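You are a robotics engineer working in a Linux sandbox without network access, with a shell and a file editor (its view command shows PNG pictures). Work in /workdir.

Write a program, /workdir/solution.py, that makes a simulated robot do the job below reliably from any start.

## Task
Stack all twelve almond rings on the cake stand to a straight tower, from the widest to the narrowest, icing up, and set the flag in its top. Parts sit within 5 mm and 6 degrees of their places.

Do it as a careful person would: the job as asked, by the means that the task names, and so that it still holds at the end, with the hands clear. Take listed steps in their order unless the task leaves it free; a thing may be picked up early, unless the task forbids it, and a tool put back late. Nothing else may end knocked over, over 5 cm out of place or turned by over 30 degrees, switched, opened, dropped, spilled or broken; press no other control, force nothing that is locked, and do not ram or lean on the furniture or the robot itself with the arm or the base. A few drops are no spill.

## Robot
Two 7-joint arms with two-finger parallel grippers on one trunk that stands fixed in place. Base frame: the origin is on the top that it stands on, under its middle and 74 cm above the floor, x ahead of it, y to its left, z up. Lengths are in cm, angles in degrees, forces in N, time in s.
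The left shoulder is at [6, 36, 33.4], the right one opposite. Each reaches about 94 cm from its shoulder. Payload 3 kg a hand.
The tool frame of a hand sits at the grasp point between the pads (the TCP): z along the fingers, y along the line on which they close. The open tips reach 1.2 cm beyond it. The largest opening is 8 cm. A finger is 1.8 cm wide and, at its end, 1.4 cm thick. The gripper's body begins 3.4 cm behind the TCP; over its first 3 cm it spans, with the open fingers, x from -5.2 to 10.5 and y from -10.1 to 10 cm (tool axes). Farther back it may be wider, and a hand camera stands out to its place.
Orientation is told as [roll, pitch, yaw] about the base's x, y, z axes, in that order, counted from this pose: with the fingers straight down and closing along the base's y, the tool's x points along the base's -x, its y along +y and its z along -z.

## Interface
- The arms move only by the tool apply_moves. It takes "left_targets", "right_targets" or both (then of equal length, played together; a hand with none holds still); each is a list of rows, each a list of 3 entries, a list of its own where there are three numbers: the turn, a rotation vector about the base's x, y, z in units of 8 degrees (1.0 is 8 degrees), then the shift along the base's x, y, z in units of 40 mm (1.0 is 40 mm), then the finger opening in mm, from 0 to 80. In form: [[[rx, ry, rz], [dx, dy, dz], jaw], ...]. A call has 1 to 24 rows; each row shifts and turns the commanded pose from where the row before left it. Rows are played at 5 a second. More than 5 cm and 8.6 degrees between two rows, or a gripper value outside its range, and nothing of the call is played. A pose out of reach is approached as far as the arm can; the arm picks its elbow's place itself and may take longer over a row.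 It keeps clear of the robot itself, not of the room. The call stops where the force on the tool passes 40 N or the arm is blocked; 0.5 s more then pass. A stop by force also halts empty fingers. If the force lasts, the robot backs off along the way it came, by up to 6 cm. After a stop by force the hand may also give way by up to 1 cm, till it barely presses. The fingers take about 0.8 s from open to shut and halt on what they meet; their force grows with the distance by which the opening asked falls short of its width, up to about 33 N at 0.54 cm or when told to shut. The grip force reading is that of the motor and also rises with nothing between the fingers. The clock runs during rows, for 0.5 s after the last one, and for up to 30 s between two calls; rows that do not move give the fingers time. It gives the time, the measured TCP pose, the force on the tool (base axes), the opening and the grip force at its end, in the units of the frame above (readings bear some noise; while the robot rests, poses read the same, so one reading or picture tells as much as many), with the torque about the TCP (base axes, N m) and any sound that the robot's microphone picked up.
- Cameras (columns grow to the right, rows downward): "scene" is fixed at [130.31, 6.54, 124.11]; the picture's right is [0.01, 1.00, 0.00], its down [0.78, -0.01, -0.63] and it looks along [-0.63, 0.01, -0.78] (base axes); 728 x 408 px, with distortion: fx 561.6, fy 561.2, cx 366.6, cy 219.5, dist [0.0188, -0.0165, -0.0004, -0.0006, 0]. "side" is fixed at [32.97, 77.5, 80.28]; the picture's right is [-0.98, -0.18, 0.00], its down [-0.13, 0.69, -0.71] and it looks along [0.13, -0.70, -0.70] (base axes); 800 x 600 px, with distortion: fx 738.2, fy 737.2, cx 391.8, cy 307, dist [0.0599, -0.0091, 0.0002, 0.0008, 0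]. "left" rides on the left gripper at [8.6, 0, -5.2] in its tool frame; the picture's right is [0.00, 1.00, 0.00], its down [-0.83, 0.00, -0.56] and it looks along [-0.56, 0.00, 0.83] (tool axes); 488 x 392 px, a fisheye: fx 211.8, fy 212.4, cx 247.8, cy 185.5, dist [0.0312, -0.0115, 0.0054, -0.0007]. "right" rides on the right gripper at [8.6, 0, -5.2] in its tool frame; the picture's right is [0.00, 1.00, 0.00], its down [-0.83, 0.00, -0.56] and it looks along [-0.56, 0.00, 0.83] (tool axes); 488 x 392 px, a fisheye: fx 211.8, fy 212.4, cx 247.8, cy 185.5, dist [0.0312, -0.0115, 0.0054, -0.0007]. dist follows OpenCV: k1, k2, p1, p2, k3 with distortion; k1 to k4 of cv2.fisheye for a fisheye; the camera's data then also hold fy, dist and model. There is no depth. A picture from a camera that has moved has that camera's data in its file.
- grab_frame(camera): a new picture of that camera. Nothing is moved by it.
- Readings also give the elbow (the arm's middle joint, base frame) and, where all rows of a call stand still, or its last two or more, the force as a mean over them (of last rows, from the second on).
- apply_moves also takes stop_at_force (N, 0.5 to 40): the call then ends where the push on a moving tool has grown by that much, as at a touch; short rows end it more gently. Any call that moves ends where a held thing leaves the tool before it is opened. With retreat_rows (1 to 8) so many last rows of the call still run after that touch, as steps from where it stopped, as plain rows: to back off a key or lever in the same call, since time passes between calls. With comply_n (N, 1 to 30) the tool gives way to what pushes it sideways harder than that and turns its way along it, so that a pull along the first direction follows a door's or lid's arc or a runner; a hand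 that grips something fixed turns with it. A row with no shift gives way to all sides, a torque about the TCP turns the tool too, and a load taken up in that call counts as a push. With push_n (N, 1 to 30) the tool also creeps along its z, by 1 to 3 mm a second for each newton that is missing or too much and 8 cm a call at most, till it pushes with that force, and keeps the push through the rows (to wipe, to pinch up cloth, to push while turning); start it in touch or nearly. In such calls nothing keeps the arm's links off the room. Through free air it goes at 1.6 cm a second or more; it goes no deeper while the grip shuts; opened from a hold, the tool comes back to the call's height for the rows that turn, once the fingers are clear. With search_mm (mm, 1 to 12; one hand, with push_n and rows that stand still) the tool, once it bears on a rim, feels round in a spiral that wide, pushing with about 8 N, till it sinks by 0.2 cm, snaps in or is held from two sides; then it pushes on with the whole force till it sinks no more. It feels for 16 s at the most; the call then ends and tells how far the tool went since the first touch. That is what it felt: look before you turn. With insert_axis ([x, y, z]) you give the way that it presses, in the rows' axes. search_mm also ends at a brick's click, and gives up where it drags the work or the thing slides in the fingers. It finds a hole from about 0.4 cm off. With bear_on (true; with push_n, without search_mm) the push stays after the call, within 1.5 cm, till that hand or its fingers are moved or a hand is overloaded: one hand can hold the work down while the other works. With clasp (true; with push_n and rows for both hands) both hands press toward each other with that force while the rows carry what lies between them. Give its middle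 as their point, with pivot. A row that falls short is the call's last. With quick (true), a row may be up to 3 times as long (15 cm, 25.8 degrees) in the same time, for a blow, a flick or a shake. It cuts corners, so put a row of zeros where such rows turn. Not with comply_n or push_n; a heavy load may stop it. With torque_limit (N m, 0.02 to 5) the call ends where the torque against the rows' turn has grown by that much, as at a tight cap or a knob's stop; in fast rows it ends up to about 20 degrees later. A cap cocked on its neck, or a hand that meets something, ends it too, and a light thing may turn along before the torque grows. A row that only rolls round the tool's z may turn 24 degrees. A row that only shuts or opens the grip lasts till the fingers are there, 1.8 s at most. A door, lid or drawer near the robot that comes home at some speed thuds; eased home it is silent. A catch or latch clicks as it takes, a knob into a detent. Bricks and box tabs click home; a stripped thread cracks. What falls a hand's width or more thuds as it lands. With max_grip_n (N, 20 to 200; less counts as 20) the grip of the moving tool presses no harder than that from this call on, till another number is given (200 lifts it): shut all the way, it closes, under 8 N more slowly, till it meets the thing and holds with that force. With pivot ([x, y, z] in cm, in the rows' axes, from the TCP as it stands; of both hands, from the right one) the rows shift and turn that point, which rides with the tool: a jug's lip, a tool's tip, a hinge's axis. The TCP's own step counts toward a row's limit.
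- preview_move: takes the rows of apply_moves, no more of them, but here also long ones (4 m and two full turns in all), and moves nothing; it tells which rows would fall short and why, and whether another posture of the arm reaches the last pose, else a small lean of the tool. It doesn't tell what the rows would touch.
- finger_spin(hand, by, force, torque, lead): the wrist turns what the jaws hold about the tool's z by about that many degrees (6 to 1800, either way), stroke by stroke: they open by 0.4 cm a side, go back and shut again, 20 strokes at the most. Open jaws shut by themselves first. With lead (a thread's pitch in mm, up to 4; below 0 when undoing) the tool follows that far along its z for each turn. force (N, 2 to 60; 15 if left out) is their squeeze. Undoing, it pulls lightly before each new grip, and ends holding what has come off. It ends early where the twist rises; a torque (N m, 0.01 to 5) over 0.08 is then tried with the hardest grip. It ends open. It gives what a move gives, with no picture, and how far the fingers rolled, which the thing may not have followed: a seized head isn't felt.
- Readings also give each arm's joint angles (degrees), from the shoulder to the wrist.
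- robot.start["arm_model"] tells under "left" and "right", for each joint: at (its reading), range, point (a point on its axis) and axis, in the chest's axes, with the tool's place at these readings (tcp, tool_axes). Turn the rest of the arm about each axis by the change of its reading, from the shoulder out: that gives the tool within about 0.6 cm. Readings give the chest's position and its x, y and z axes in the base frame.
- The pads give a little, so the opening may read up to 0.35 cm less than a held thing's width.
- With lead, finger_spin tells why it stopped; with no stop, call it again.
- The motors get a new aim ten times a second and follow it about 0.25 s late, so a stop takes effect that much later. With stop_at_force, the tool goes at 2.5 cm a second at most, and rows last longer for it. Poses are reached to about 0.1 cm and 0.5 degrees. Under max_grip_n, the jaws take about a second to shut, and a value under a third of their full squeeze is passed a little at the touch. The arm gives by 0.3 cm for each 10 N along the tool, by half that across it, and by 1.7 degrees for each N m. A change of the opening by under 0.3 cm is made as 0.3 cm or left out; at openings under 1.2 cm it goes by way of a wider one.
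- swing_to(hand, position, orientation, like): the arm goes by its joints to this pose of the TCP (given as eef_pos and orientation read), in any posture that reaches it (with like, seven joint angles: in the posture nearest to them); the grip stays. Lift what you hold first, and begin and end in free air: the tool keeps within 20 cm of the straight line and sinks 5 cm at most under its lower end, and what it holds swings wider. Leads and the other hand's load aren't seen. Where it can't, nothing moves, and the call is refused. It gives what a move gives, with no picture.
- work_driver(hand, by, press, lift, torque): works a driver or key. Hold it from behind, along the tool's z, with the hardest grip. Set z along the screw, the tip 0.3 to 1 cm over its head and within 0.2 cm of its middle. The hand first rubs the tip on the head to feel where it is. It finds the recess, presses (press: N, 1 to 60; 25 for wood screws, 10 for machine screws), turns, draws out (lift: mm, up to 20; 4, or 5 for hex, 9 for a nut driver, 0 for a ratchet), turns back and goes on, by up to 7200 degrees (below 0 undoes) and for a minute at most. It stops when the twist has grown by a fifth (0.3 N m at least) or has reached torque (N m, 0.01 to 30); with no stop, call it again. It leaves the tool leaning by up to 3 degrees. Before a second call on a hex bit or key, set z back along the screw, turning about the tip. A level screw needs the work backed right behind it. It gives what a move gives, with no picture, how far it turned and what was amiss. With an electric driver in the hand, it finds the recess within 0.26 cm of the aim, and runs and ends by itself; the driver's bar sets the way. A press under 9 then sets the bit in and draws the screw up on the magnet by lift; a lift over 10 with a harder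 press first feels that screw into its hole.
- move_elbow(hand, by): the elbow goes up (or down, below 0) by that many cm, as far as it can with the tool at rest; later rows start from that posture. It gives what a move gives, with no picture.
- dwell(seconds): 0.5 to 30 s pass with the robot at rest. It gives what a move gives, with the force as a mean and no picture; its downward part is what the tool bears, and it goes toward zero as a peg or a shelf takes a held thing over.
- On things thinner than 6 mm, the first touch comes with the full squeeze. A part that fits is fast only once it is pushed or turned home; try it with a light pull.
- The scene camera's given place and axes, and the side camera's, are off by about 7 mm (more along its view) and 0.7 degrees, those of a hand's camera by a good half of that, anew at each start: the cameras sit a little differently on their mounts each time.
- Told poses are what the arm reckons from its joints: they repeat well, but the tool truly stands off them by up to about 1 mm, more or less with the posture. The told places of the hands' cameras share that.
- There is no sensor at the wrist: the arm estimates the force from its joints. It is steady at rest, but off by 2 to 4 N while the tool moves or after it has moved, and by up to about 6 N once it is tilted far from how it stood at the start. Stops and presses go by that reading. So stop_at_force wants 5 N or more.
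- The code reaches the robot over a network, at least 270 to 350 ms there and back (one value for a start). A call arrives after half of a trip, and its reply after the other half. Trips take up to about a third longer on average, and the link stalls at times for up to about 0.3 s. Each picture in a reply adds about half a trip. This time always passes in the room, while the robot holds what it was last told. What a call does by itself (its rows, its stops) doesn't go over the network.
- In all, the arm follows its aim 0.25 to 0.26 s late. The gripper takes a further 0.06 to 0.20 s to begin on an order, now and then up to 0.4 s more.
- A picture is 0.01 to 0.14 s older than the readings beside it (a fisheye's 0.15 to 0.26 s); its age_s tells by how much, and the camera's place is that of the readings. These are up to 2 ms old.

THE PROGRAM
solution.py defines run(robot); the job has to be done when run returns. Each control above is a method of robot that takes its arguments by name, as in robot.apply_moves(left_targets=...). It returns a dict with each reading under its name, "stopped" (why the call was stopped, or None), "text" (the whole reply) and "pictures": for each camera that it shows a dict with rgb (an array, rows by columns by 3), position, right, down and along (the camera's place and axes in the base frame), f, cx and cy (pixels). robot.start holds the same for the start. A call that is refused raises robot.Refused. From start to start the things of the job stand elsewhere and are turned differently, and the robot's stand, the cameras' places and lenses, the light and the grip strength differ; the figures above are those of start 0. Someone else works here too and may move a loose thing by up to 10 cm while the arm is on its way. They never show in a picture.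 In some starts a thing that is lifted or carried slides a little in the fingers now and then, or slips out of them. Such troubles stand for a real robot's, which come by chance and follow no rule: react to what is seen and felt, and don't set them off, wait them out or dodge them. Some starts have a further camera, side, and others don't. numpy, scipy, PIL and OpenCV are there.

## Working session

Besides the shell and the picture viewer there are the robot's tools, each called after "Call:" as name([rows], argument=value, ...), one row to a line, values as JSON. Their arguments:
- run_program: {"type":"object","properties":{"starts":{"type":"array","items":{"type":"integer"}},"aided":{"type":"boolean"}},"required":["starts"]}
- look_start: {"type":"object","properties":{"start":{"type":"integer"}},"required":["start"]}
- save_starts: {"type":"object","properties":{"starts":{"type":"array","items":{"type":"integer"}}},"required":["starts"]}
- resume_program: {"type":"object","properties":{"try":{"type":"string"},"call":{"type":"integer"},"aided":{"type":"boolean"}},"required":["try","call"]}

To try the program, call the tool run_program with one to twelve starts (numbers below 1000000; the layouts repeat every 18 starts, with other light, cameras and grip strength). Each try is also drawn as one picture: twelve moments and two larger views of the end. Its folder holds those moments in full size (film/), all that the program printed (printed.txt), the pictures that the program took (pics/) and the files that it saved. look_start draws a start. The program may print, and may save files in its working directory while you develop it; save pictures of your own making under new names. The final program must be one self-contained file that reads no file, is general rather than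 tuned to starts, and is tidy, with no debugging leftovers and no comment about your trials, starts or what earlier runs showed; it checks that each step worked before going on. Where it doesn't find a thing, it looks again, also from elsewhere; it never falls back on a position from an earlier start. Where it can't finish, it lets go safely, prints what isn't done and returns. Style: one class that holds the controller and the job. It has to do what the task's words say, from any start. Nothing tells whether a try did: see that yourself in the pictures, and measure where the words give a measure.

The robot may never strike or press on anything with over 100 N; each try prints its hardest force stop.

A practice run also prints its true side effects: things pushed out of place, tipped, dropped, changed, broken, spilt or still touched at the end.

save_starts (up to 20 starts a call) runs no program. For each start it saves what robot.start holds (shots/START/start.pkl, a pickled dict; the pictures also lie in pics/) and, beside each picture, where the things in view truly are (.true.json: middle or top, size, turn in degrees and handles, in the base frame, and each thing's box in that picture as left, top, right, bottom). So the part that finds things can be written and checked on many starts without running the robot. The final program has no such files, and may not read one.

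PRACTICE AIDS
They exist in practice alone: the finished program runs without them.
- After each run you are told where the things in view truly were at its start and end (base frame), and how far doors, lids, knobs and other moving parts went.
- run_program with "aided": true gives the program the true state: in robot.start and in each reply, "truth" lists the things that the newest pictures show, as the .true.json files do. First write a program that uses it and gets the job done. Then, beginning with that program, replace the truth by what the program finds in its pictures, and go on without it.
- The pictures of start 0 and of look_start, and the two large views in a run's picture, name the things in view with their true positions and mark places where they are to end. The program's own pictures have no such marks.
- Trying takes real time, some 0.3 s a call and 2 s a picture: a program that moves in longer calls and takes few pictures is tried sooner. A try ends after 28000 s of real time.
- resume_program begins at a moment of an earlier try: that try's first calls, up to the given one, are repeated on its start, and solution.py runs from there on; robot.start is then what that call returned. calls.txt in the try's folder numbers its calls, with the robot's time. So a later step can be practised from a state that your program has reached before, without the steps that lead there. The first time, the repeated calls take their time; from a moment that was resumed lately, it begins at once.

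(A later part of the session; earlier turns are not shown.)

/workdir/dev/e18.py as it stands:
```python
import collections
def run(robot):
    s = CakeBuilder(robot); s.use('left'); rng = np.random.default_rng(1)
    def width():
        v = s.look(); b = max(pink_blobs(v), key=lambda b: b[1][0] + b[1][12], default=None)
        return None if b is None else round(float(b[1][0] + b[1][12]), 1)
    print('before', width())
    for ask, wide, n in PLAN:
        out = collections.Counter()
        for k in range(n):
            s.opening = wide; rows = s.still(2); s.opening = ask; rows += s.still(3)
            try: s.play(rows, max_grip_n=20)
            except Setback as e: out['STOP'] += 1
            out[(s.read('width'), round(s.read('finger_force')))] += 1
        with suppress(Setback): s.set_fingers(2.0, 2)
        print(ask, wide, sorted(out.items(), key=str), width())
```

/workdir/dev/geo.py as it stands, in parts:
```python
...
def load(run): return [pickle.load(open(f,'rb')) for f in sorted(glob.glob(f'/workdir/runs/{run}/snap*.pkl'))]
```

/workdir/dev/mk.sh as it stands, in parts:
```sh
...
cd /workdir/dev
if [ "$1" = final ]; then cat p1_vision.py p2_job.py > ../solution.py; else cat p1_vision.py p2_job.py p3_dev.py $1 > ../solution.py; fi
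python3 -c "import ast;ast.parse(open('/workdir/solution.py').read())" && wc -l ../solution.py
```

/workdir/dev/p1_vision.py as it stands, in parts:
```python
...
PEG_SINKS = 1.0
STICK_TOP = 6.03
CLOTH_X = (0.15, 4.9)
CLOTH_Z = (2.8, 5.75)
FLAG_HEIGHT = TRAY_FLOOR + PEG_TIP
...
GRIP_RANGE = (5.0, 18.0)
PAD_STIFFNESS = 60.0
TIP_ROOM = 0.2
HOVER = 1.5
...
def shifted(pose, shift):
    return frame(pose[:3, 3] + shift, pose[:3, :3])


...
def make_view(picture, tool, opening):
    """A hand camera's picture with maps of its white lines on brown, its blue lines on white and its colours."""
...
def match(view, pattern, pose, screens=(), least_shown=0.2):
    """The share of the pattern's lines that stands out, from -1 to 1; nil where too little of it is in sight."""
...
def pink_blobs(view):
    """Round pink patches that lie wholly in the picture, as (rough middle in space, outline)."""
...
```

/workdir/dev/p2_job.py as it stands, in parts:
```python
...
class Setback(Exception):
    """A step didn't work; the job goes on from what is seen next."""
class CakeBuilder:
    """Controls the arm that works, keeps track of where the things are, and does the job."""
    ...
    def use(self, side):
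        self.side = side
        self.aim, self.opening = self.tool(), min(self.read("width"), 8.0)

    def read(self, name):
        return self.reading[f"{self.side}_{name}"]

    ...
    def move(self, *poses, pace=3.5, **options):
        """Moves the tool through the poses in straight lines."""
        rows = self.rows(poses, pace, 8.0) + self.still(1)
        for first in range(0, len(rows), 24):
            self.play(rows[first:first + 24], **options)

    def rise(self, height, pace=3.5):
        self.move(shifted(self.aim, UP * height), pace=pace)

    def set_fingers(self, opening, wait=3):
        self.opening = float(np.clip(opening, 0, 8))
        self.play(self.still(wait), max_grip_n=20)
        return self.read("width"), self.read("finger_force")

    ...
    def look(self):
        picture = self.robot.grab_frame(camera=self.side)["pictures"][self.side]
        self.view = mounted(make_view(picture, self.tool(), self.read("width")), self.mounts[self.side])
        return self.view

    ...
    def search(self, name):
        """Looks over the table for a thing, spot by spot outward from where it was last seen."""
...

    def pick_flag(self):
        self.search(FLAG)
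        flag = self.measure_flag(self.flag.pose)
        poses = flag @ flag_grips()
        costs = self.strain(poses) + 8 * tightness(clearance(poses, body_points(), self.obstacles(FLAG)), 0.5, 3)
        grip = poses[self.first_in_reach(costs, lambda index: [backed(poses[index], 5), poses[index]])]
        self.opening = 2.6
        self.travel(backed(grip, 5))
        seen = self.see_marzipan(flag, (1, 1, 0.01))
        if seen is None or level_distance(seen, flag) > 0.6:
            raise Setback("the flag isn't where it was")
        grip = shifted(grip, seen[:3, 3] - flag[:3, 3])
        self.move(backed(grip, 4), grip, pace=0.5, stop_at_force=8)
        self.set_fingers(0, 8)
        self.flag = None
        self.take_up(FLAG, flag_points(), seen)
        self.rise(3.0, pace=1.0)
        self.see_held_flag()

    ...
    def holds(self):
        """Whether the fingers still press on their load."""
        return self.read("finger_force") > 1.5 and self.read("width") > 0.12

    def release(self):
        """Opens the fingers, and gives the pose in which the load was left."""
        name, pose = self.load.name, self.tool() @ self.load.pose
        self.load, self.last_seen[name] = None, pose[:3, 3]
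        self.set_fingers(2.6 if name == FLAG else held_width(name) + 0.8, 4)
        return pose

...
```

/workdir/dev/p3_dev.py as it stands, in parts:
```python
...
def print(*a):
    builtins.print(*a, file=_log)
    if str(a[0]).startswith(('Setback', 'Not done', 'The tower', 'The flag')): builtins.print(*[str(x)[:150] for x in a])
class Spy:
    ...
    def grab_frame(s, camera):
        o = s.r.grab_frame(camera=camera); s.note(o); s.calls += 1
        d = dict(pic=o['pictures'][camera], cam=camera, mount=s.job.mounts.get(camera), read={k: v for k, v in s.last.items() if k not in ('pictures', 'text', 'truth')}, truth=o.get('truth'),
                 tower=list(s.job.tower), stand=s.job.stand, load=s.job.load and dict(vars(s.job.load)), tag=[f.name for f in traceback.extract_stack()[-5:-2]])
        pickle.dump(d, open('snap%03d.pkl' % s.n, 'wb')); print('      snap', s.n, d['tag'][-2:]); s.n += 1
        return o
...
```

```bash
cd /workdir/dev; python3 - <<'EOF'
s=open('p1_vision.py').read()
s=s.replace("STICK_TOP = 6.03\n","STICK_TOP = 6.03\nSTICK_WIDTH = 0.25\n")
s=s.replace("PAD_STIFFNESS = 60.0\n","PINCH_FORCE = 1.5\nPAD_STIFFNESS = 60.0\n")
open('p1_vision.py','w').write(s)
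s=open('p2_job.py').read()
s=s.replace('''    def pick_flag(self):''','''    def pinch_stick(self):
        """Shuts the fingers on the flag's stick by a hair, since a firm pinch squashes the marzipan."""
        for opening in STICK_WIDTH + np.linspace(0.005, -0.03, 14):
            with suppress(Setback):
                if self.set_fingers(opening, 4)[1] > PINCH_FORCE:
                    return
            self.set_fingers(1.5, 2)
        raise Setback("the fingers didn't get hold of the flag's stick")

    def pick_flag(self):''')
s=s.replace("        self.set_fingers(0, 8)\n","        self.pinch_stick()\n")
s=s.replace('return self.read("finger_force") > 1.5 and self.read("width") > 0.12','return self.read("finger_force") > PINCH_FORCE / 2 and self.read("width") > STICK_WIDTH / 2')
open('p2_job.py','w').write(s)
EOF
cat > e20.py <<'EOF'
def run(robot):
    s = CakeBuilder(robot); s.use('left'); rng = np.random.default_rng(SEED)
    def flag(): return [t for t in s.robot.grab_frame(camera='left')['truth'] if 'flag' in t['name']][0]
    g = s.aim
    for h in HEIGHTS:
        s.pinch_stick(); a = (s.read('width'), s.read('finger_force'))
        s.rise(h, pace=1); b = s.read('finger_force')
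        s.move(shifted(s.aim, np.r_[rng.normal(size=2) * .08, 0])); f = flag()
        s.set_fingers(2.6, 6); t = flag()
        print(h, a, b, f['centre'], f['tilt'], '->', t['centre'], t['tilt'], t['yaw'], s.reading.get('heard'))
        if t['tilt'] > 10: break
        s.move(g, pace=.5, stop_at_force=8)
    s.rise(6); s.look()
EOF
cat p1_vision.py p2_job.py e20.py > ../solution.py; echo 'SEED=0; HEIGHTS=[1,1.5,2,2.5,2.5,3,3,3,3]' >> ../solution.py
grep -h -B3 -A3 "held thing left" ../runs/038_start1[05]/log.txt ../runs/024_start5/log.txt | grep -E "TRUE|mv#" | cut -c1-120 | head -40
```

```text
      TRUE 9.2 [48.7, 24.5, 4.0] -> [49.1, 23.7, 1.1] tilt 0 yaw -84.0
      mv#169 t267 14 [49.94, 21.95, 11.16] [0.0, 0.1, -57.6] w 1.38 0.1 F [2.0, 2.2, 0.1] q [42, 11, -23, 145, 10, 26, -
      mv#170 t268 4 [49.92, 21.95, 11.15] [-0.2, 0.0, -57.6] w 2.38 0.1 F [2.2, 2.2, -0.1] q [42, 11, -23, 145, 10, 26, 
      mv#171 t270 3 [49.93, 21.95, 11.15] [-0.2, 0.0, -57.6] w 2.89 0.0 F [2.1, 2.4, -0.1] q [42, 11, -23, 145, 10, 26, 
      mv#172 t272 5 [49.89, 21.93, 17.14] [-0.2, 0.0, -57.6] w 2.89 0.1 F [2.4, 0.8, 0.1] q [42, 1, -25, 144, 1, 35, -41
      mv#125 t210 5 [67.68, 23.78, 1.76] [0.0, 0.1, -36.4] w 2.44 0.1 F [0.6, 0.0, 0.3] q [19, 43, -8, 107, 10, 31, -32]
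      mv#126 t213 4 [67.68, 23.79, 1.77] [0.0, 0.1, -36.4] w 1.68 14.1 F [0.1, -0.3, 0.7] q [19, 43, -8, 107, 10, 31, -3
      mv#127 t214 4 [67.68, 23.86, 4.79] [0.0, 0.1, -36.4] w 1.43 0.1 F [1.2, 0.4, -0.6] q [21, 39, -10, 108, 11, 34, -3
      mv#128 t216 4 [67.68, 23.86, 4.79] [0.0, 0.1, -36.4] w 2.41 0.0 F [1.1, 0.5, -0.6] q [21, 39, -10, 108, 11, 34, -3
      mv#129 t218 3 [67.68, 23.86, 4.79] [0.0, 0.1, -36.4] w 2.91 0.0 F [1.2, 0.4, -0.6] q [21, 39, -10, 108, 11, 34, -3
      mv#130 t220 5 [67.66, 23.89, 10.8] [0.0, 0.1, -36.4] w 2.91 0.1 F [1.4, 0.0, -1.4] q [21, 32, -11, 110, 9, 40, -31
      mv#209 t352 5 [20.78, -25.34, 2.07] [0.2, -13.9, -169.2] w 2.44 0.1 F [0.3, 0.6, 1.3] q [41, 50, 34, 105, -21, 35,
      mv#210 t355 4 [20.79, -25.34, 2.08] [0.1, -13.9, -169.2] w 1.62 13.2 F [0.2, 0.7, 1.5] q [41, 50, 34, 105, -21, 35
      mv#211 t356 4 [20.74, -25.28, 5.03] [0.1, -13.9, -169.2] w 1.4 0.7 F [0.0, -0.3, -1.2] q [40, 47, 36, 106, -20, 38
      mv#212 t358 4 [20.75, -25.28, 5.03] [0.2, -13.9, -169.2] w 2.41 0.0 F [0.1, -0.4, -1.1] q [40, 47, 36, 106, -20, 3
      mv#213 t360 3 [20.74, -25.28, 5.03] [0.2, -13.9, -169.2] w 2.91 0.1 F [0.3, -0.4, -1.0] q [40, 47, 36, 106, -20, 3
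      mv#214 t362 5 [20.75, -25.26, 11.04] [0.2, -13.9, -169.2] w 2.91 0.0 F [0.9, -1.2, -1.3] q [36, 40, 40, 108, -17, 
      mv#284 t482 5 [30.41, -14.19, 1.87] [0.0, 0.3, -91.2] w 7.25 0.1 F [0.2, -0.1, 0.3] q [22, 45, 39, 119, -51, 35, 6
      mv#285 t484 4 [30.41, -14.19, 1.88] [0.0, 0.3, -91.2] w 5.91 6.9 F [0.5, -0.2, 0.4] q [22, 45, 39, 119, -51, 35, 6
      mv#286 t486 4 [30.42, -14.2, 4.85] [0.0, 0.3, -91.2] w 5.74 0.1 F [0.3, -0.2, -2.3] q [20, 41, 42, 121, -48, 37, 4
      mv#287 t488 4 [30.42, -14.21, 4.84] [0.0, 0.3, -91.2] w 6.75 0.0 F [0.4, -0.4, -2.2] q [20, 41, 42, 121, -48, 37, 
      mv#288 t490 3 [30.41, -14.21, 4.83] [0.0, 0.3, -91.2] w 7.25 0.0 F [0.2, -0.3, -2.5] q [20, 41, 42, 121, -48, 37, 
      mv#289 t492 5 [30.45, -14.17, 10.89] [0.0, 0.3, -91.2] w 7.25 0.1 F [0.3, 1.5, -1.9] q [15, 34, 49, 123, -40, 41, 
      mv#84 t138 2 [25.07, -18.83, 2.64] [0.0, -0.2, -69.7] w 2.31 0.0 F [-0.3, -0.6, 2.4] q [41, 40, 28, 117, -36, 31, 
      mv#85 t139 4 [24.92, -18.85, 1.8] [0.0, -0.2, -69.7] w 2.31 0.1 F [0.0, -0.7, 2.1] q [42, 41, 27, 116, -36, 30, 26
      mv#86 t142 4 [24.93, -18.86, 1.81] [0.0, -0.2, -69.7] w 1.59 8.3 F [0.1, -0.8, 2.2] q [42, 41, 27, 116, -36, 30, 2
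      mv#87 t143 4 [25.04, -18.8, 4.79] [0.0, -0.2, -69.7] w 1.38 0.1 F [1.5, -1.0, 1.1] q [40, 38, 29, 118, -34, 33, 24
      mv#88 t145 4 [25.04, -18.81, 4.79] [0.0, -0.2, -69.7] w 2.38 0.0 F [1.2, -1.1, 1.0] q [40, 38, 30, 118, -34, 33, 2
      mv#89 t146 3 [25.04, -18.81, 4.78] [0.0, -0.2, -69.7] w 2.89 0.1 F [1.2, -1.0, 1.0] q [40, 38, 30, 118, -34, 33, 2
      mv#90 t148 5 [25.05, -18.79, 10.79] [0.0, -0.2, -69.7] w 2.89 0.0 F [0.4, -0.5, 3.3] q [36, 30, 35, 120, -28, 38, 
      TRUE 8.4 [19.8, -29.9, 4.0] -> [29.9, -18.0, 2.1] tilt 16 yaw -31.0
      mv#203 t322 20 [29.1, -12.79, 5.74] [-0.1, -14.0, -151.9] w 1.43 0.0 F [0.8, -1.5, 1.4] q [10, 42, 48, 126, -33, 3
      mv#204 t324 4 [29.12, -12.78, 5.73] [-0.2, -14.0, -152.0] w 2.43 0.0 F [0.8, -1.6, 1.9] q [10, 42, 48, 126, -33, 3
      mv#205 t326 3 [29.12, -12.78, 5.73] [-0.2, -14.0, -152.0] w 2.92 0.1 F [0.8, -1.6, 2.0] q [10, 42, 48, 126, -33, 3
      mv#206 t327 4 [29.09, -12.79, 11.77] [-0.1, -13.9, -152.0] w 2.92 0.0 F [0.0, -2.1, -0.3] q [3, 36, 57, 128, -27, 
      mv#239 t378 5 [9.78, -18.02, 2.03] [0.0, -13.7, -130.0] w 8.0 0.1 F [1.0, -2.7, 1.0] q [43, 41, 33, 128, -48, 12, 
      mv#240 t380 4 [9.79, -18.02, 2.04] [0.0, -13.7, -130.0] w 7.51 10.7 F [1.1, -2.6, 1.3] q [43, 41, 33, 128, -48, 12
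      mv#241 t382 4 [9.8, -17.98, 4.96] [0.0, -13.6, -130.0] w 7.38 0.0 F [-1.3, -0.7, 1.1] q [39, 38, 39, 131, -44, 15,
      mv#242 t384 4 [9.8, -17.98, 4.96] [0.0, -13.6, -130.0] w 7.98 0.0 F [-1.1, -0.8, 1.1] q [39, 38, 39, 131, -44, 15,
      mv#243 t385 3 [9.8, -17.98, 4.96] [0.0, -13.6, -130.0] w 7.98 0.0 F [-1.2, -0.7, 1.1] q [39, 38, 39, 131, -44, 15,
```

Call:
resume_program(try="038_start9", call=302, aided=true)

```text
start 9: the program ran to its end; ended at 713 s after 119 calls; force stops 0; side effects: ringcake flag broken; picture: runs/044_start9/film.png
truly, at the start (base frame, cm): china cake stand middle [38.9, 6.6, 1.7], turned 51.0 degrees; almond ring middle [11.1, -17.5, 1.1], turned 49.0 degrees; almond ring middle [59.3, 37.1, 1.1], turned 90.0 degrees; almond ring middle [30.9, -15.8, 1.1], turned 123.0 degrees; almond ring middle [62.8, 17.7, 1.1], turned 164.0 degrees; almond ring middle [72.1, 29.2, 1.1], turned -159.0 degrees; almond ring middle [20.1, -4.7, 1.1], turned -126.0 degrees; almond ring middle [49.2, 26.9, 1.1], turned -85.0 degrees; almond ring middle [23.2, -29.5, 1.1], turned -141.0 degrees; almond ring middle [11.1, -17.5, 1.1], turned -15.0 degrees; almond ring middle [59.3, 37.1, 1.1], turned 26.0 degrees; almond ring middle [30.9, -15.8, 1.1], turned 59.0 degrees; almond ring middle [62.8, 17.7, 1.1], turned 100.0 degrees; marzipan top with flag middle [53.7, 18.7, 4.2], turned 63.0 degrees; almond ring tray middle [60.4, 27.2, 0.7], turned 53.0 degrees
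truly, at the end (base frame, cm): china cake stand middle [38.9, 6.6, 1.7], turned 51.0 degrees; almond ring middle [39.0, 6.5, 4.1], turned 100.0 degrees; almond ring middle [39.0, 6.6, 5.4], turned 49.0 degrees; almond ring middle [39.0, 6.6, 6.7], turned 150.0 degrees; almond ring middle [39.0, 6.6, 8.0], turned 142.0 degrees; almond ring middle [38.9, 6.6, 9.3], turned 171.0 degrees; almond ring middle [38.9, 6.6, 10.5], turned -101.0 degrees; almond ring middle [38.9, 6.6, 11.8], turned -120.0 degrees; almond ring middle [38.9, 6.7, 13.1], turned -110.0 degrees; almond ring middle [38.9, 6.5, 14.4], turned 32.0 degrees; almond ring middle [38.9, 6.6, 15.7], turned -20.0 degrees; almond ring middle [38.9, 6.6, 17.0], turned 78.0 degrees; almond ring middle [38.9, 6.7, 18.3], turned 85.0 degrees; marzipan top with flag middle [53.5, 18.9, 4.2], turned 67.0 degrees; almond ring tray middle [60.4, 27.2, 0.7], turned 53.0 degrees
1 (0.25, 6.9) 6.4 [53.5, 18.8, 5.2] 0 -> [53.6, 18.7, 4.2] 0 63.0 None
1.5 (0.25, 2.2) 2.3 [53.6, 18.7, 5.7] 0 -> [53.6, 18.7, 4.2] 0 63.0 None
2 (0.25, 5.2) 4.6 [53.5, 18.7, 6.3] 0 -> [53.6, 18.8, 4.2] 0 62.0 None
2.5 (0.25, 5.6) 5.2 [53.7, 18.8, 6.7] 0 -> [53.5, 18.7, 4.2] 0 64.0 None
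2.5 (0.25, 2.4) 2.5 [53.5, 18.6, 6.7] 0 -> [53.7, 18.8, 4.2] 0 63.0 None
3 (0.25, 2.8) 2.6 [53.5, 18.8, 7.2] 0 -> [53.5, 18.8, 4.2] 0 64.0 None
3 (0.25, 1.8) 1.2 [53.3, 18.8, 7.2] 1 -> [53.4, 18.8, 4.2] 0 72.0 None
3 (0.23, 2.3) 2.4 [53.4, 18.8, 7.2] 0 -> [53.4, 18.8, 4.2] 0 68.0 None
3 (0.23, 2.4) 2.9 [53.3, 18.7, 7.2] 0 -> [53.5, 18.9, 4.2] 0 67.0 None
```

```bash
cd /workdir/dev; cat > e20.py <<'EOF'
def run(robot):
    s = CakeBuilder(robot); s.use('left'); rng = np.random.default_rng(SEED)
    g = s.aim; log = []
    old = s.set_fingers
    def spy(o, w=3):
        try: return old(o, w)
        finally:
            if o < 1: log.append('%.3f:%.2f/%.1f%s' % (o, s.read('width'), s.read('finger_force'), '!' * bool(s.reading['stopped'])))
    s.set_fingers = spy
    for h in HEIGHTS:
        s.pinch_stick()
        s.rise(h, pace=1)
        s.move(g, pace=.5, stop_at_force=8)
        s.set_fingers(2.6, 3)
        log.append('|')
    print(' '.join(log))
    s.rise(6); s.look()
EOF
cat p1_vision.py p2_job.py e20.py > ../solution.py; echo 'SEED=0; HEIGHTS=[.3]*16' >> ../solution.py
```

```text
(no output)
```

Call:
resume_program(try="038_start9", call=302, aided=true)

```text
start 9: the program ran to its end; ended at 786 s after 152 calls; force stops 0; side effects: none; picture: runs/045_start9/film.png
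truly, at the start (base frame, cm): china cake stand middle [38.9, 6.6, 1.7], turned 51.0 degrees; almond ring middle [11.1, -17.5, 1.1], turned 49.0 degrees; almond ring middle [59.3, 37.1, 1.1], turned 90.0 degrees; almond ring middle [30.9, -15.8, 1.1], turned 123.0 degrees; almond ring middle [62.8, 17.7, 1.1], turned 164.0 degrees; almond ring middle [72.1, 29.2, 1.1], turned -159.0 degrees; almond ring middle [20.1, -4.7, 1.1], turned -126.0 degrees; almond ring middle [49.2, 26.9, 1.1], turned -85.0 degrees; almond ring middle [23.2, -29.5, 1.1], turned -141.0 degrees; almond ring middle [11.1, -17.5, 1.1], turned -15.0 degrees; almond ring middle [59.3, 37.1, 1.1], turned 26.0 degrees; almond ring middle [30.9, -15.8, 1.1], turned 59.0 degrees; almond ring middle [62.8, 17.7, 1.1], turned 100.0 degrees; marzipan top with flag middle [53.7, 18.7, 4.2], turned 63.0 degrees; almond ring tray middle [60.4, 27.2, 0.7], turned 53.0 degrees
truly, at the end (base frame, cm): china cake stand middle [38.9, 6.6, 1.7], turned 51.0 degrees; almond ring middle [39.0, 6.5, 4.1], turned 100.0 degrees; almond ring middle [39.0, 6.6, 5.4], turned 49.0 degrees; almond ring middle [39.0, 6.6, 6.7], turned 150.0 degrees; almond ring middle [39.0, 6.6, 8.0], turned 142.0 degrees; almond ring middle [38.9, 6.6, 9.3], turned 171.0 degrees; almond ring middle [38.9, 6.6, 10.5], turned -101.0 degrees; almond ring middle [38.9, 6.6, 11.8], turned -120.0 degrees; almond ring middle [38.9, 6.7, 13.1], turned -110.0 degrees; almond ring middle [38.9, 6.5, 14.4], turned 32.0 degrees; almond ring middle [38.9, 6.6, 15.7], turned -20.0 degrees; almond ring middle [38.9, 6.6, 17.0], turned 78.0 degrees; almond ring middle [38.9, 6.7, 18.3], turned 85.0 degrees; marzipan top with flag middle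 [53.4, 18.9, 4.2], turned 69.0 degrees; almond ring tray middle [60.4, 27.3, 0.7], turned 53.0 degrees
0.255:0.30/0.1 0.252:0.30/0.1 0.250:0.25/6.9 | 0.255:0.25/2.8 | 0.255:0.30/0.1 0.252:0.28/0.1 0.250:0.25/5.6 | 0.255:0.33/0.1 0.252:0.33/0.1 0.250:0.30/0.0 0.247:0.30/0.0 0.244:0.30/0.1 0.242:0.30/0.0 0.239:0.25/1.7 | 0.255:0.25/1.4 0.252:0.28/0.0 0.250:0.30/0.0 0.247:0.25/6.3 | 0.255:0.25/2.2 | 0.255:0.25/2.3 | 0.255:0.25/1.9 | 0.255:0.25/1.4 0.252:0.30/0.0 0.250:0.30/0.0 0.247:0.35/0.1 0.244:0.25/2.2 | 0.255:0.35/0.0 0.252:0.30/0.2 0.250:0.30/0.1 0.247:0.30/0.0 0.244:0.33/0.0 0.242:0.25/5.7 | 0.255:0.25/2.2 | 0.255:0.25/1.5 0.252:0.30/0.1 0.250:0.30/0.0 0.247:0.30/0.0 0.244:0.33/0.0 0.242:0.42/0.0 0.239:0.25/4.7 | 0.255:0.25/2.2 | 0.255:0.25/1.1 0.252:0.30/0.1 0.250:0.25/0.9 0.247:0.30/0.1 0.244:0.30/0.0 0.242:0.33/0.1 0.239:0.30/0.1 0.236:0.30/0.1 0.233:0.25/6.7 | 0.255:0.30/0.1 0.252:0.30/0.0 0.250:0.40/0.1 0.247:0.35/0.1 0.244:0.30/0.1 0.242:0.25/9.1 | 0.255:0.40/0.0 0.252:0.30/0.1 0.250:0.25/4.8 |
```

```bash
cd /workdir/dev; python3 - <<'EOF'
import pickle,numpy as np,cv2,glob,json
exec(open('p1_vision.py').read())
for run in sorted(glob.glob('../runs/038_*')+glob.glob('../runs/024_start[458]')):
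    out=[]
    for f in sorted(glob.glob(run+'/snap*.pkl'))[-6:]:
        d=pickle.load(open(f,'rb'))
        if d['tag'][-1]!='see_marzipan': continue
        v=make_view(d['pic'],np.eye(4),2); b=max(pink_blobs(v),key=lambda b:b[1][0]+b[1][12],default=None)
        out.append(b and (round(float(b[1][0]+b[1][12]),1),round(float(b[1][6]+b[1][18]),1)))
    print(run[8:],out)
T=[]
for run in ('044','045'):
    f=sorted(glob.glob(f'../runs/{run}_start9/pics/*.png')); print(len(f))
    for x in (f[-4:] if run=='044' else f[-1:]):
        im=cv2.imread(x); T.append(cv2.resize(im[130:330,170:330],None,fx=2,fy=2,interpolation=cv2.INTER_CUBIC))
cv2.imwrite('../my/a.png',np.hstack(T))
EOF
```

```text
024_start4 [(38.6, 39.6), (45.6, 50.6), (43.6, 50.6)]
024_start5 [(41.6, 42.6), (52.6, 56.6), (51.6, 56.6)]
024_start8 [(38.6, 40.6), (47.6, 52.6), (47.6, 52.6)]
038_start10 [(38.6, 40.6), (42.6, 52.6), (42.6, 65.6)]
038_start11 [(41.6, 42.6), (50.6, 55.6), (49.6, 54.6)]
038_start13 [(42.6, 43.6), (49.6, 56.6), (48.6, 55.6)]
038_start15 [(39.6, 40.6), (47.6, 52.6), (46.6, 52.6)]
038_start16 [(41.6, 43.6), (52.6, 56.6), (52.6, 57.6)]
038_start9 [(40.6, 43.6), (43.6, 57.6), (42.6, 57.6)]
19
1
```

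View /workdir/my/a.png

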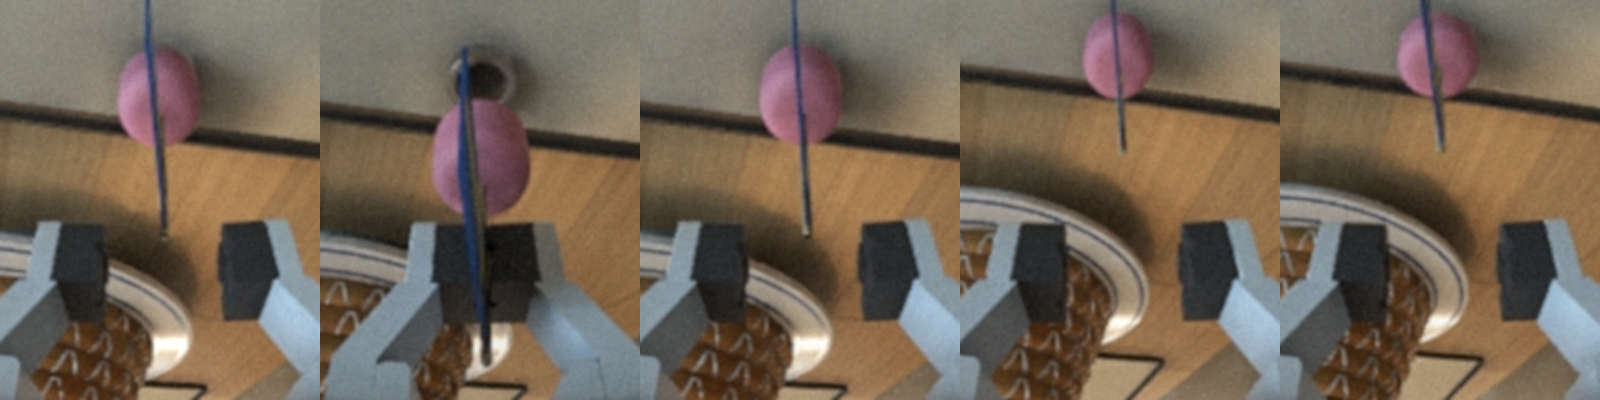

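```bash
cd /workdir/dev; cat > e21.py <<'EOF'
def run(robot):
    s = CakeBuilder(robot); s.use('left'); rng = np.random.default_rng(0)
    for wide in np.arange(0.75, 3.3, 0.1):
        out = []
        for k in range(8):
            a = s.set_fingers(wide, 2)[0]
            out.append((s.set_fingers(0.4, 3)[0] - 0.4, a - wide))
        print('%.2f' % wide, ' '.join('%d' % round(100 * e) for e, _ in out), '|', ' '.join('%d' % round(100 * e) for _, e in out[:4]))
EOF
cat p1_vision.py p2_job.py e21.py > ../solution.py
```

```text
(no output)
```

Call:
run_program(starts=[9], aided=true)

```text
start 9: the program ran to its end; ended at 850 s after 416 calls; force stops 0; side effects: none; picture: runs/046_start9/film.png
truly, at the start (base frame, cm): china cake stand middle [38.9, 6.6, 1.7], turned 51.0 degrees; almond ring middle [11.1, -17.5, 1.1], turned 49.0 degrees; almond ring middle [59.3, 37.1, 1.1], turned 90.0 degrees; almond ring middle [30.9, -15.8, 1.1], turned 123.0 degrees; almond ring middle [62.8, 17.7, 1.1], turned 164.0 degrees; almond ring middle [72.1, 29.2, 1.1], turned -159.0 degrees; almond ring middle [20.1, -4.7, 1.1], turned -126.0 degrees; almond ring middle [49.2, 26.9, 1.1], turned -85.0 degrees; almond ring middle [23.2, -29.5, 1.1], turned -141.0 degrees; almond ring middle [11.1, -17.5, 1.1], turned -15.0 degrees; almond ring middle [59.3, 37.1, 1.1], turned 26.0 degrees; almond ring middle [30.9, -15.8, 1.1], turned 59.0 degrees; almond ring middle [62.8, 17.7, 1.1], turned 100.0 degrees; marzipan top with flag middle [53.7, 18.7, 4.2], turned 63.0 degrees; almond ring tray middle [60.4, 27.2, 0.7], turned 53.0 degrees
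truly, at the end (base frame, cm): china cake stand middle [38.9, 6.6, 1.7], turned 51.0 degrees; almond ring middle [11.1, -17.5, 1.1], turned 49.0 degrees; almond ring middle [59.3, 37.1, 1.1], turned 90.0 degrees; almond ring middle [30.9, -15.8, 1.1], turned 123.0 degrees; almond ring middle [62.8, 17.7, 1.1], turned 164.0 degrees; almond ring middle [72.1, 29.2, 1.1], turned -159.0 degrees; almond ring middle [20.1, -4.7, 1.1], turned -126.0 degrees; almond ring middle [49.2, 26.9, 1.1], turned -85.0 degrees; almond ring middle [23.2, -29.5, 1.1], turned -141.0 degrees; almond ring middle [11.1, -17.5, 1.1], turned -15.0 degrees; almond ring middle [59.3, 37.1, 1.1], turned 26.0 degrees; almond ring middle [30.9, -15.8, 1.1], turned 59.0 degrees; almond ring middle [62.8, 17.7, 1.1], turned 100.0 degrees; marzipan top with flag middle [53.7, 18.7, 4.2], turned 63.0 degrees; almond ring tray middle [60.4, 27.2, 0.7], turned 53.0 degrees
0.75 2 -5 2 0 2 -10 10 17 | 5 10 -5 10
0.85 -12 10 -5 -5 -2 10 7 10 | 10 -10 -5 8
0.95 0 -5 15 7 -10 -2 -5 13 | 5 2 -5 -2
1.05 5 7 15 10 0 2 5 13 | -3 0 2 0
1.15 5 5 5 13 10 -12 -7 7 | -3 0 0 0
1.25 -12 -10 2 10 -2 -12 -5 -5 | 2 2 -5 -2
1.35 -5 7 10 5 7 -7 10 -5 | 0 0 3 5
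1.45 13 5 10 2 5 15 7 2 | 0 -2 0 -5
1.55 5 5 5 -10 17 7 10 15 | -3 0 0 0
1.65 17 -12 -7 -12 -10 7 0 2 | 0 3 3 -3
1.75 -12 -10 5 5 2 10 -2 -7 | -2 2 5 0
1.85 5 10 2 2 5 13 13 5 | -3 0 -5 -3
1.95 -10 2 5 0 15 15 -10 -10 | 0 -5 -2 0
2.05 5 0 5 2 10 17 -10 7 | -5 0 -5 0
2.15 -12 -12 -7 2 -10 2 -15 7 | 2 2 2 -3
2.25 15 10 7 15 10 10 17 -2 | 2 0 -5 2
2.35 7 7 13 7 7 13 -12 0 | 3 3 3 -2
2.45 -7 7 -12 0 0 10 10 0 | 5 -3 3 3
2.55 5 15 15 0 0 0 0 15 | 5 0 0 0
2.65 7 15 15 13 5 7 15 -10 | 0 2 0 0
2.75 17 13 7 10 20 2 10 5 | 5 2 -2 2
2.85 7 5 5 -2 5 2 10 -5 | 0 3 0 0
2.95 2 5 15 10 -2 -7 17 -12 | 0 -3 0 0
3.05 15 7 15 7 15 13 5 10 | 3 0 3 0
3.15 0 0 15 2 -7 7 -5 0 | -5 -5 -5 0
3.25 17 7 -10 -5 2 0 60 15 | -5 5 2 5
```

```bash
cd /workdir/dev; cat p1_vision.py p2_job.py e18.py > ../solution.py; echo 'PLAN=[(.29,1.5,150),(.27,1.5,150)]' >> ../solution.py
```

```text
(no output)
```

Call:
resume_program(try="038_start9", call=302, aided=true)

```text
start 9: the program ran to its end; ended at 1435 s after 305 calls; force stops 0; side effects: none; picture: runs/047_start9/film.png
truly, at the start (base frame, cm): china cake stand middle [38.9, 6.6, 1.7], turned 51.0 degrees; almond ring middle [11.1, -17.5, 1.1], turned 49.0 degrees; almond ring middle [59.3, 37.1, 1.1], turned 90.0 degrees; almond ring middle [30.9, -15.8, 1.1], turned 123.0 degrees; almond ring middle [62.8, 17.7, 1.1], turned 164.0 degrees; almond ring middle [72.1, 29.2, 1.1], turned -159.0 degrees; almond ring middle [20.1, -4.7, 1.1], turned -126.0 degrees; almond ring middle [49.2, 26.9, 1.1], turned -85.0 degrees; almond ring middle [23.2, -29.5, 1.1], turned -141.0 degrees; almond ring middle [11.1, -17.5, 1.1], turned -15.0 degrees; almond ring middle [59.3, 37.1, 1.1], turned 26.0 degrees; almond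 ring middle [30.9, -15.8, 1.1], turned 59.0 degrees; almond ring middle [62.8, 17.7, 1.1], turned 100.0 degrees; marzipan top with flag middle [53.7, 18.7, 4.2], turned 63.0 degrees; almond ring tray middle [60.4, 27.2, 0.7], turned 53.0 degrees
truly, at the end (base frame, cm): china cake stand middle [38.9, 6.6, 1.7], turned 51.0 degrees; almond ring middle [39.0, 6.5, 4.1], turned 100.0 degrees; almond ring middle [39.0, 6.6, 5.4], turned 49.0 degrees; almond ring middle [39.0, 6.6, 6.7], turned 150.0 degrees; almond ring middle [39.0, 6.6, 8.0], turned 142.0 degrees; almond ring middle [38.9, 6.6, 9.3], turned 171.0 degrees; almond ring middle [38.9, 6.6, 10.5], turned -101.0 degrees; almond ring middle [38.9, 6.6, 11.8], turned -120.0 degrees; almond ring middle [38.9, 6.7, 13.1], turned -110.0 degrees; almond ring middle [38.9, 6.5, 14.4], turned 32.0 degrees; almond ring middle [38.9, 6.6, 15.7], turned -20.0 degrees; almond ring middle [38.9, 6.6, 17.0], turned 78.0 degrees; almond ring middle [38.9, 6.7, 18.3], turned 85.0 degrees; marzipan top with flag middle [53.4, 18.9, 4.2], turned 69.0 degrees; almond ring tray middle [60.3, 27.3, 0.7], turned 53.0 degrees; chocolate ball middle [53.5, 26.0, -34.1], turned 45.0 degrees
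before 55.6
0.29 1.5 [((0.25, 0), 4), ((0.25, 1), 1), ((0.25, 2), 2), ((0.25, 3), 2), ((0.25, 4), 5), ((0.25, 5), 3), ((0.25, 7), 1), ((0.28, 0), 2), ((0.28, 1), 1), ((0.3, 0), 77), ((0.33, 0), 24), ((0.35, 0), 7), ((0.38, 0), 5), ((0.4, 0), 8), ((0.42, 0), 6), ((0.45, 0), 1), ((0.47, 0), 1)] 56.6
0.27 1.5 [((0.25, 0), 5), ((0.25, 1), 2), ((0.25, 12), 1), ((0.25, 2), 3), ((0.25, 3), 1), ((0.25, 4), 4), ((0.25, 5), 2), ((0.25, 9), 1), ((0.28, 0), 3), ((0.3, 0), 82), ((0.33, 0), 15), ((0.35, 0), 15), ((0.38, 0), 2), ((0.4, 0), 10), ((0.42, 0), 1), ((0.45, 0), 3)] None
```

```bash
cd /workdir/dev; cat > e22.py <<'EOF'
import collections
def run(robot):
    s = CakeBuilder(robot); s.use('left')
    for ask, wide, wait, n in PLAN:
        out = collections.Counter()
        for k in range(n):
            try: s.set_fingers(ask, wait)
            except Setback as e: out['STOP'] += 1
            out[round(s.read('finger_force')) if s.read('width') < .27 else -1] += 1
            s.set_fingers(wide, 2)
        print(ask, wide, wait, sorted(out.items(), key=lambda x: x[0] if x[0] != 'STOP' else 99))
EOF
cat p1_vision.py p2_job.py e22.py > ../solution.py; echo 'PLAN=[(.25,2.6,4,120),(.25,3.6,4,60),(.25,2.0,4,60),(.25,0.9,4,60)]' >> ../solution.py
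```

```text
(no output)
```

Call:
resume_program(try="038_start9", call=302, aided=true)

```text
start 9: the program ran to its end; ended at 1787 s after 600 calls; force stops 0; side effects: none; picture: runs/048_start9/film.png
truly, at the start (base frame, cm): china cake stand middle [38.9, 6.6, 1.7], turned 51.0 degrees; almond ring middle [11.1, -17.5, 1.1], turned 49.0 degrees; almond ring middle [59.3, 37.1, 1.1], turned 90.0 degrees; almond ring middle [30.9, -15.8, 1.1], turned 123.0 degrees; almond ring middle [62.8, 17.7, 1.1], turned 164.0 degrees; almond ring middle [72.1, 29.2, 1.1], turned -159.0 degrees; almond ring middle [20.1, -4.7, 1.1], turned -126.0 degrees; almond ring middle [49.2, 26.9, 1.1], turned -85.0 degrees; almond ring middle [23.2, -29.5, 1.1], turned -141.0 degrees; almond ring middle [11.1, -17.5, 1.1], turned -15.0 degrees; almond ring middle [59.3, 37.1, 1.1], turned 26.0 degrees; almond ring middle [30.9, -15.8, 1.1], turned 59.0 degrees; almond ring middle [62.8, 17.7, 1.1], turned 100.0 degrees; marzipan top with flag middle [53.7, 18.7, 4.2], turned 63.0 degrees; almond ring tray middle [60.4, 27.2, 0.7], turned 53.0 degrees
truly, at the end (base frame, cm): china cake stand middle [38.9, 6.6, 1.7], turned 51.0 degrees; almond ring middle [39.0, 6.5, 4.1], turned 100.0 degrees; almond ring middle [39.0, 6.6, 5.4], turned 49.0 degrees; almond ring middle [39.0, 6.6, 6.7], turned 150.0 degrees; almond ring middle [39.0, 6.6, 8.0], turned 142.0 degrees; almond ring middle [38.9, 6.6, 9.3], turned 171.0 degrees; almond ring middle [38.9, 6.6, 10.5], turned -101.0 degrees; almond ring middle [38.9, 6.6, 11.8], turned -120.0 degrees; almond ring middle [38.9, 6.7, 13.1], turned -110.0 degrees; almond ring middle [38.9, 6.5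, 14.4], turned 32.0 degrees; almond ring middle [38.9, 6.6, 15.7], turned -20.0 degrees; almond ring middle [38.9, 6.6, 17.0], turned 78.0 degrees; almond ring middle [38.9, 6.7, 18.3], turned 85.0 degrees; marzipan top with flag middle [53.3, 18.8, 4.2], turned 69.0 degrees; almond ring tray middle [60.4, 27.3, 0.7], turned 53.0 degrees; chocolate ball middle [53.5, 26.0, -34.1], turned 45.0 degrees
0.25 2.6 4 [(-1, 65), (0, 4), (1, 16), (2, 25), (3, 5), (4, 1), (5, 1), (6, 3)]
0.25 3.6 4 [(-1, 46), (0, 1), (1, 3), (2, 6), (3, 1), (5, 3)]
0.25 2.0 4 [(-1, 49), (1, 1), (2, 5), (5, 5)]
0.25 0.9 4 [(-1, 32), (1, 12), (2, 15), (4, 1)]
```

```bash
cd /workdir/dev; python3 - <<'EOF'
s=open('p1_vision.py').read()
s=s.replace("PINCH_FORCE = 1.5\n","PINCH_FORCE = 1.2\nFLAG_OPENING = 2.6\n")
open('p1_vision.py','w').write(s)
s=open('p2_job.py').read()
s=s.replace('''        for opening in STICK_WIDTH + np.linspace(0.005, -0.03, 14):
            with suppress(Setback):
                if self.set_fingers(opening, 4)[1] > PINCH_FORCE:
                    return
            self.set_fingers(1.5, 2)''','''        for opening in STICK_WIDTH - np.linspace(0, 0.025, 20):
            with suppress(Setback):
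                if self.set_fingers(opening, 4)[1] > PINCH_FORCE:
                    return
            self.set_fingers(FLAG_OPENING, 2)''')
s=s.replace("self.opening = 2.6\n","self.opening = FLAG_OPENING\n").replace("self.set_fingers(2.6 if name","self.set_fingers(FLAG_OPENING if name")
open('p2_job.py','w').write(s)
EOF
cat > summ.py <<'EOF'
import re,sys,glob,numpy as np
for pat in sys.argv[1:]:
  for f in sorted(glob.glob('/workdir/runs/'+pat+'/log.txt')):
    D=None; ev=[]; errs=[]; t=0; snaps=0
    for l in open(f):
        m=re.match(r'== ring (\S+)',l)
        if m: D=float(m[1])
        if l.startswith('== flag'): D=6.5
        m=re.search(r'mv#(\d+) t(\d+)',l)
        if m: t=int(m[2]); n=m[1]
        if 'snap' in l: snaps+=1
        m=re.search(r'TRUE (\S+) (\[.*?\]) -> (\[.*?\]) tilt (\S+)',l)
        if m and float(m[1])!=D:
            a,b=np.array(eval(m[2])),np.array(eval(m[3])); d=np.linalg.norm(a-b)
            if d>1.5 or m[4] not in('0','1','None'): ev.append('#%s[%s] %s moved %.1f tilt %s'%(n,D,m[1],d,m[4]))
        if l.startswith('Setback'): ev.append('#%s[%s] %s'%(n,D,re.sub(r'the move was cut short \(stopped in row \d+ \(\w+ hand\): ','',l[9:].strip())[:45]))
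        if 'STAND' in l: ev.append('#%s %s'%(n,l.strip()))
        m=re.search(r'ring sits (\S+) cm and (\S+)',l)
        if m: errs.append(float(m[1]))
    print(f.split('/')[3],'t',t,'snaps',snaps,'maxerr',max(errs,default=0),ev)
EOF
python3 summ.py '024_*' '038_*' '022_*'
```

```text
024_start4 t 463 snaps 79 maxerr 0.13 []
024_start5 t 580 snaps 94 maxerr 0.2 ['#87[12.4] the held thing left the tool; the commanded p', '#203[8.4] the held thing left the tool; the commanded p', '#241[7.6] the held thing left the tool; the commanded p', '#277[7.6] the move was cut short (out of reach).']
024_start6 t 924 snaps 81 maxerr 0.13 ['#111[11.6] the held thing left the tool; the commanded p', '#202[8.4] the held thing left the tool; the commanded p', '#325[8.4] the search for the 8.4 cm ring found nothing.', '#446[8.4] the search for the 8.4 cm ring found nothing.']
024_start8 t 497 snaps 79 maxerr 0.13 []
038_start10 t 490 snaps 85 maxerr 0.18 ['#169[9.2] the held thing left the tool; the commanded p']
038_start11 t 494 snaps 83 maxerr 0.13 []
038_start13 t 454 snaps 79 maxerr 0.1 []
038_start15 t 606 snaps 96 maxerr 0.14 ['#127[10.8] the held thing left the tool; the commanded p', '#211[8.4] the held thing left the tool; the commanded p', '#286[6.0] the held thing left the tool; the commanded p']
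038_start16 t 461 snaps 79 maxerr 0.16 []
038_start9 t 518 snaps 89 maxerr 0.14 []
022_start3 t 1372 snaps 48 maxerr 0 []
022_start5 t 23127 snaps 2587 maxerr 0 []
```

```bash
cd /workdir; ls; ls dev; wc -l dev/p1_vision.py dev/p2_job.py dev/p3_dev.py; cat dev/mk.sh
```

```text
dev
my
pics
runs
shots
solution.py
start0
base.py
e10.py
e11.py
e12.py
e13.py
e14.py
e15.py
e16.py
e17.py
e18.py
e19.py
e20.py
e21.py
e22.py
e9.py
full.py
geo.py
mk.sh
p1_old.py
p1_vision.py
p2_job.py
p2_old.py
p3_dev.py
show.py
summ.py
t1.py
t10.py
t11.py
t12.py
t13.py
t14.py
t15.py
t16.py
t17.py
t18.py
t19.py
t2.py
t20.py
t21.py
t22.py
t23.py
t3.py
t4.py
t5.py
t6.py
t7.py
t8.py
t9.py
x3.npy
  569 dev/p1_vision.py
  733 dev/p2_job.py
   67 dev/p3_dev.py
 1369 total
#!/bin/bash
cd /workdir/dev
if [ "$1" = final ]; then cat p1_vision.py p2_job.py > ../solution.py; else cat p1_vision.py p2_job.py p3_dev.py $1 > ../solution.py; fi
python3 -c "import ast;ast.parse(open('/workdir/solution.py').read())" && wc -l ../solution.py
```

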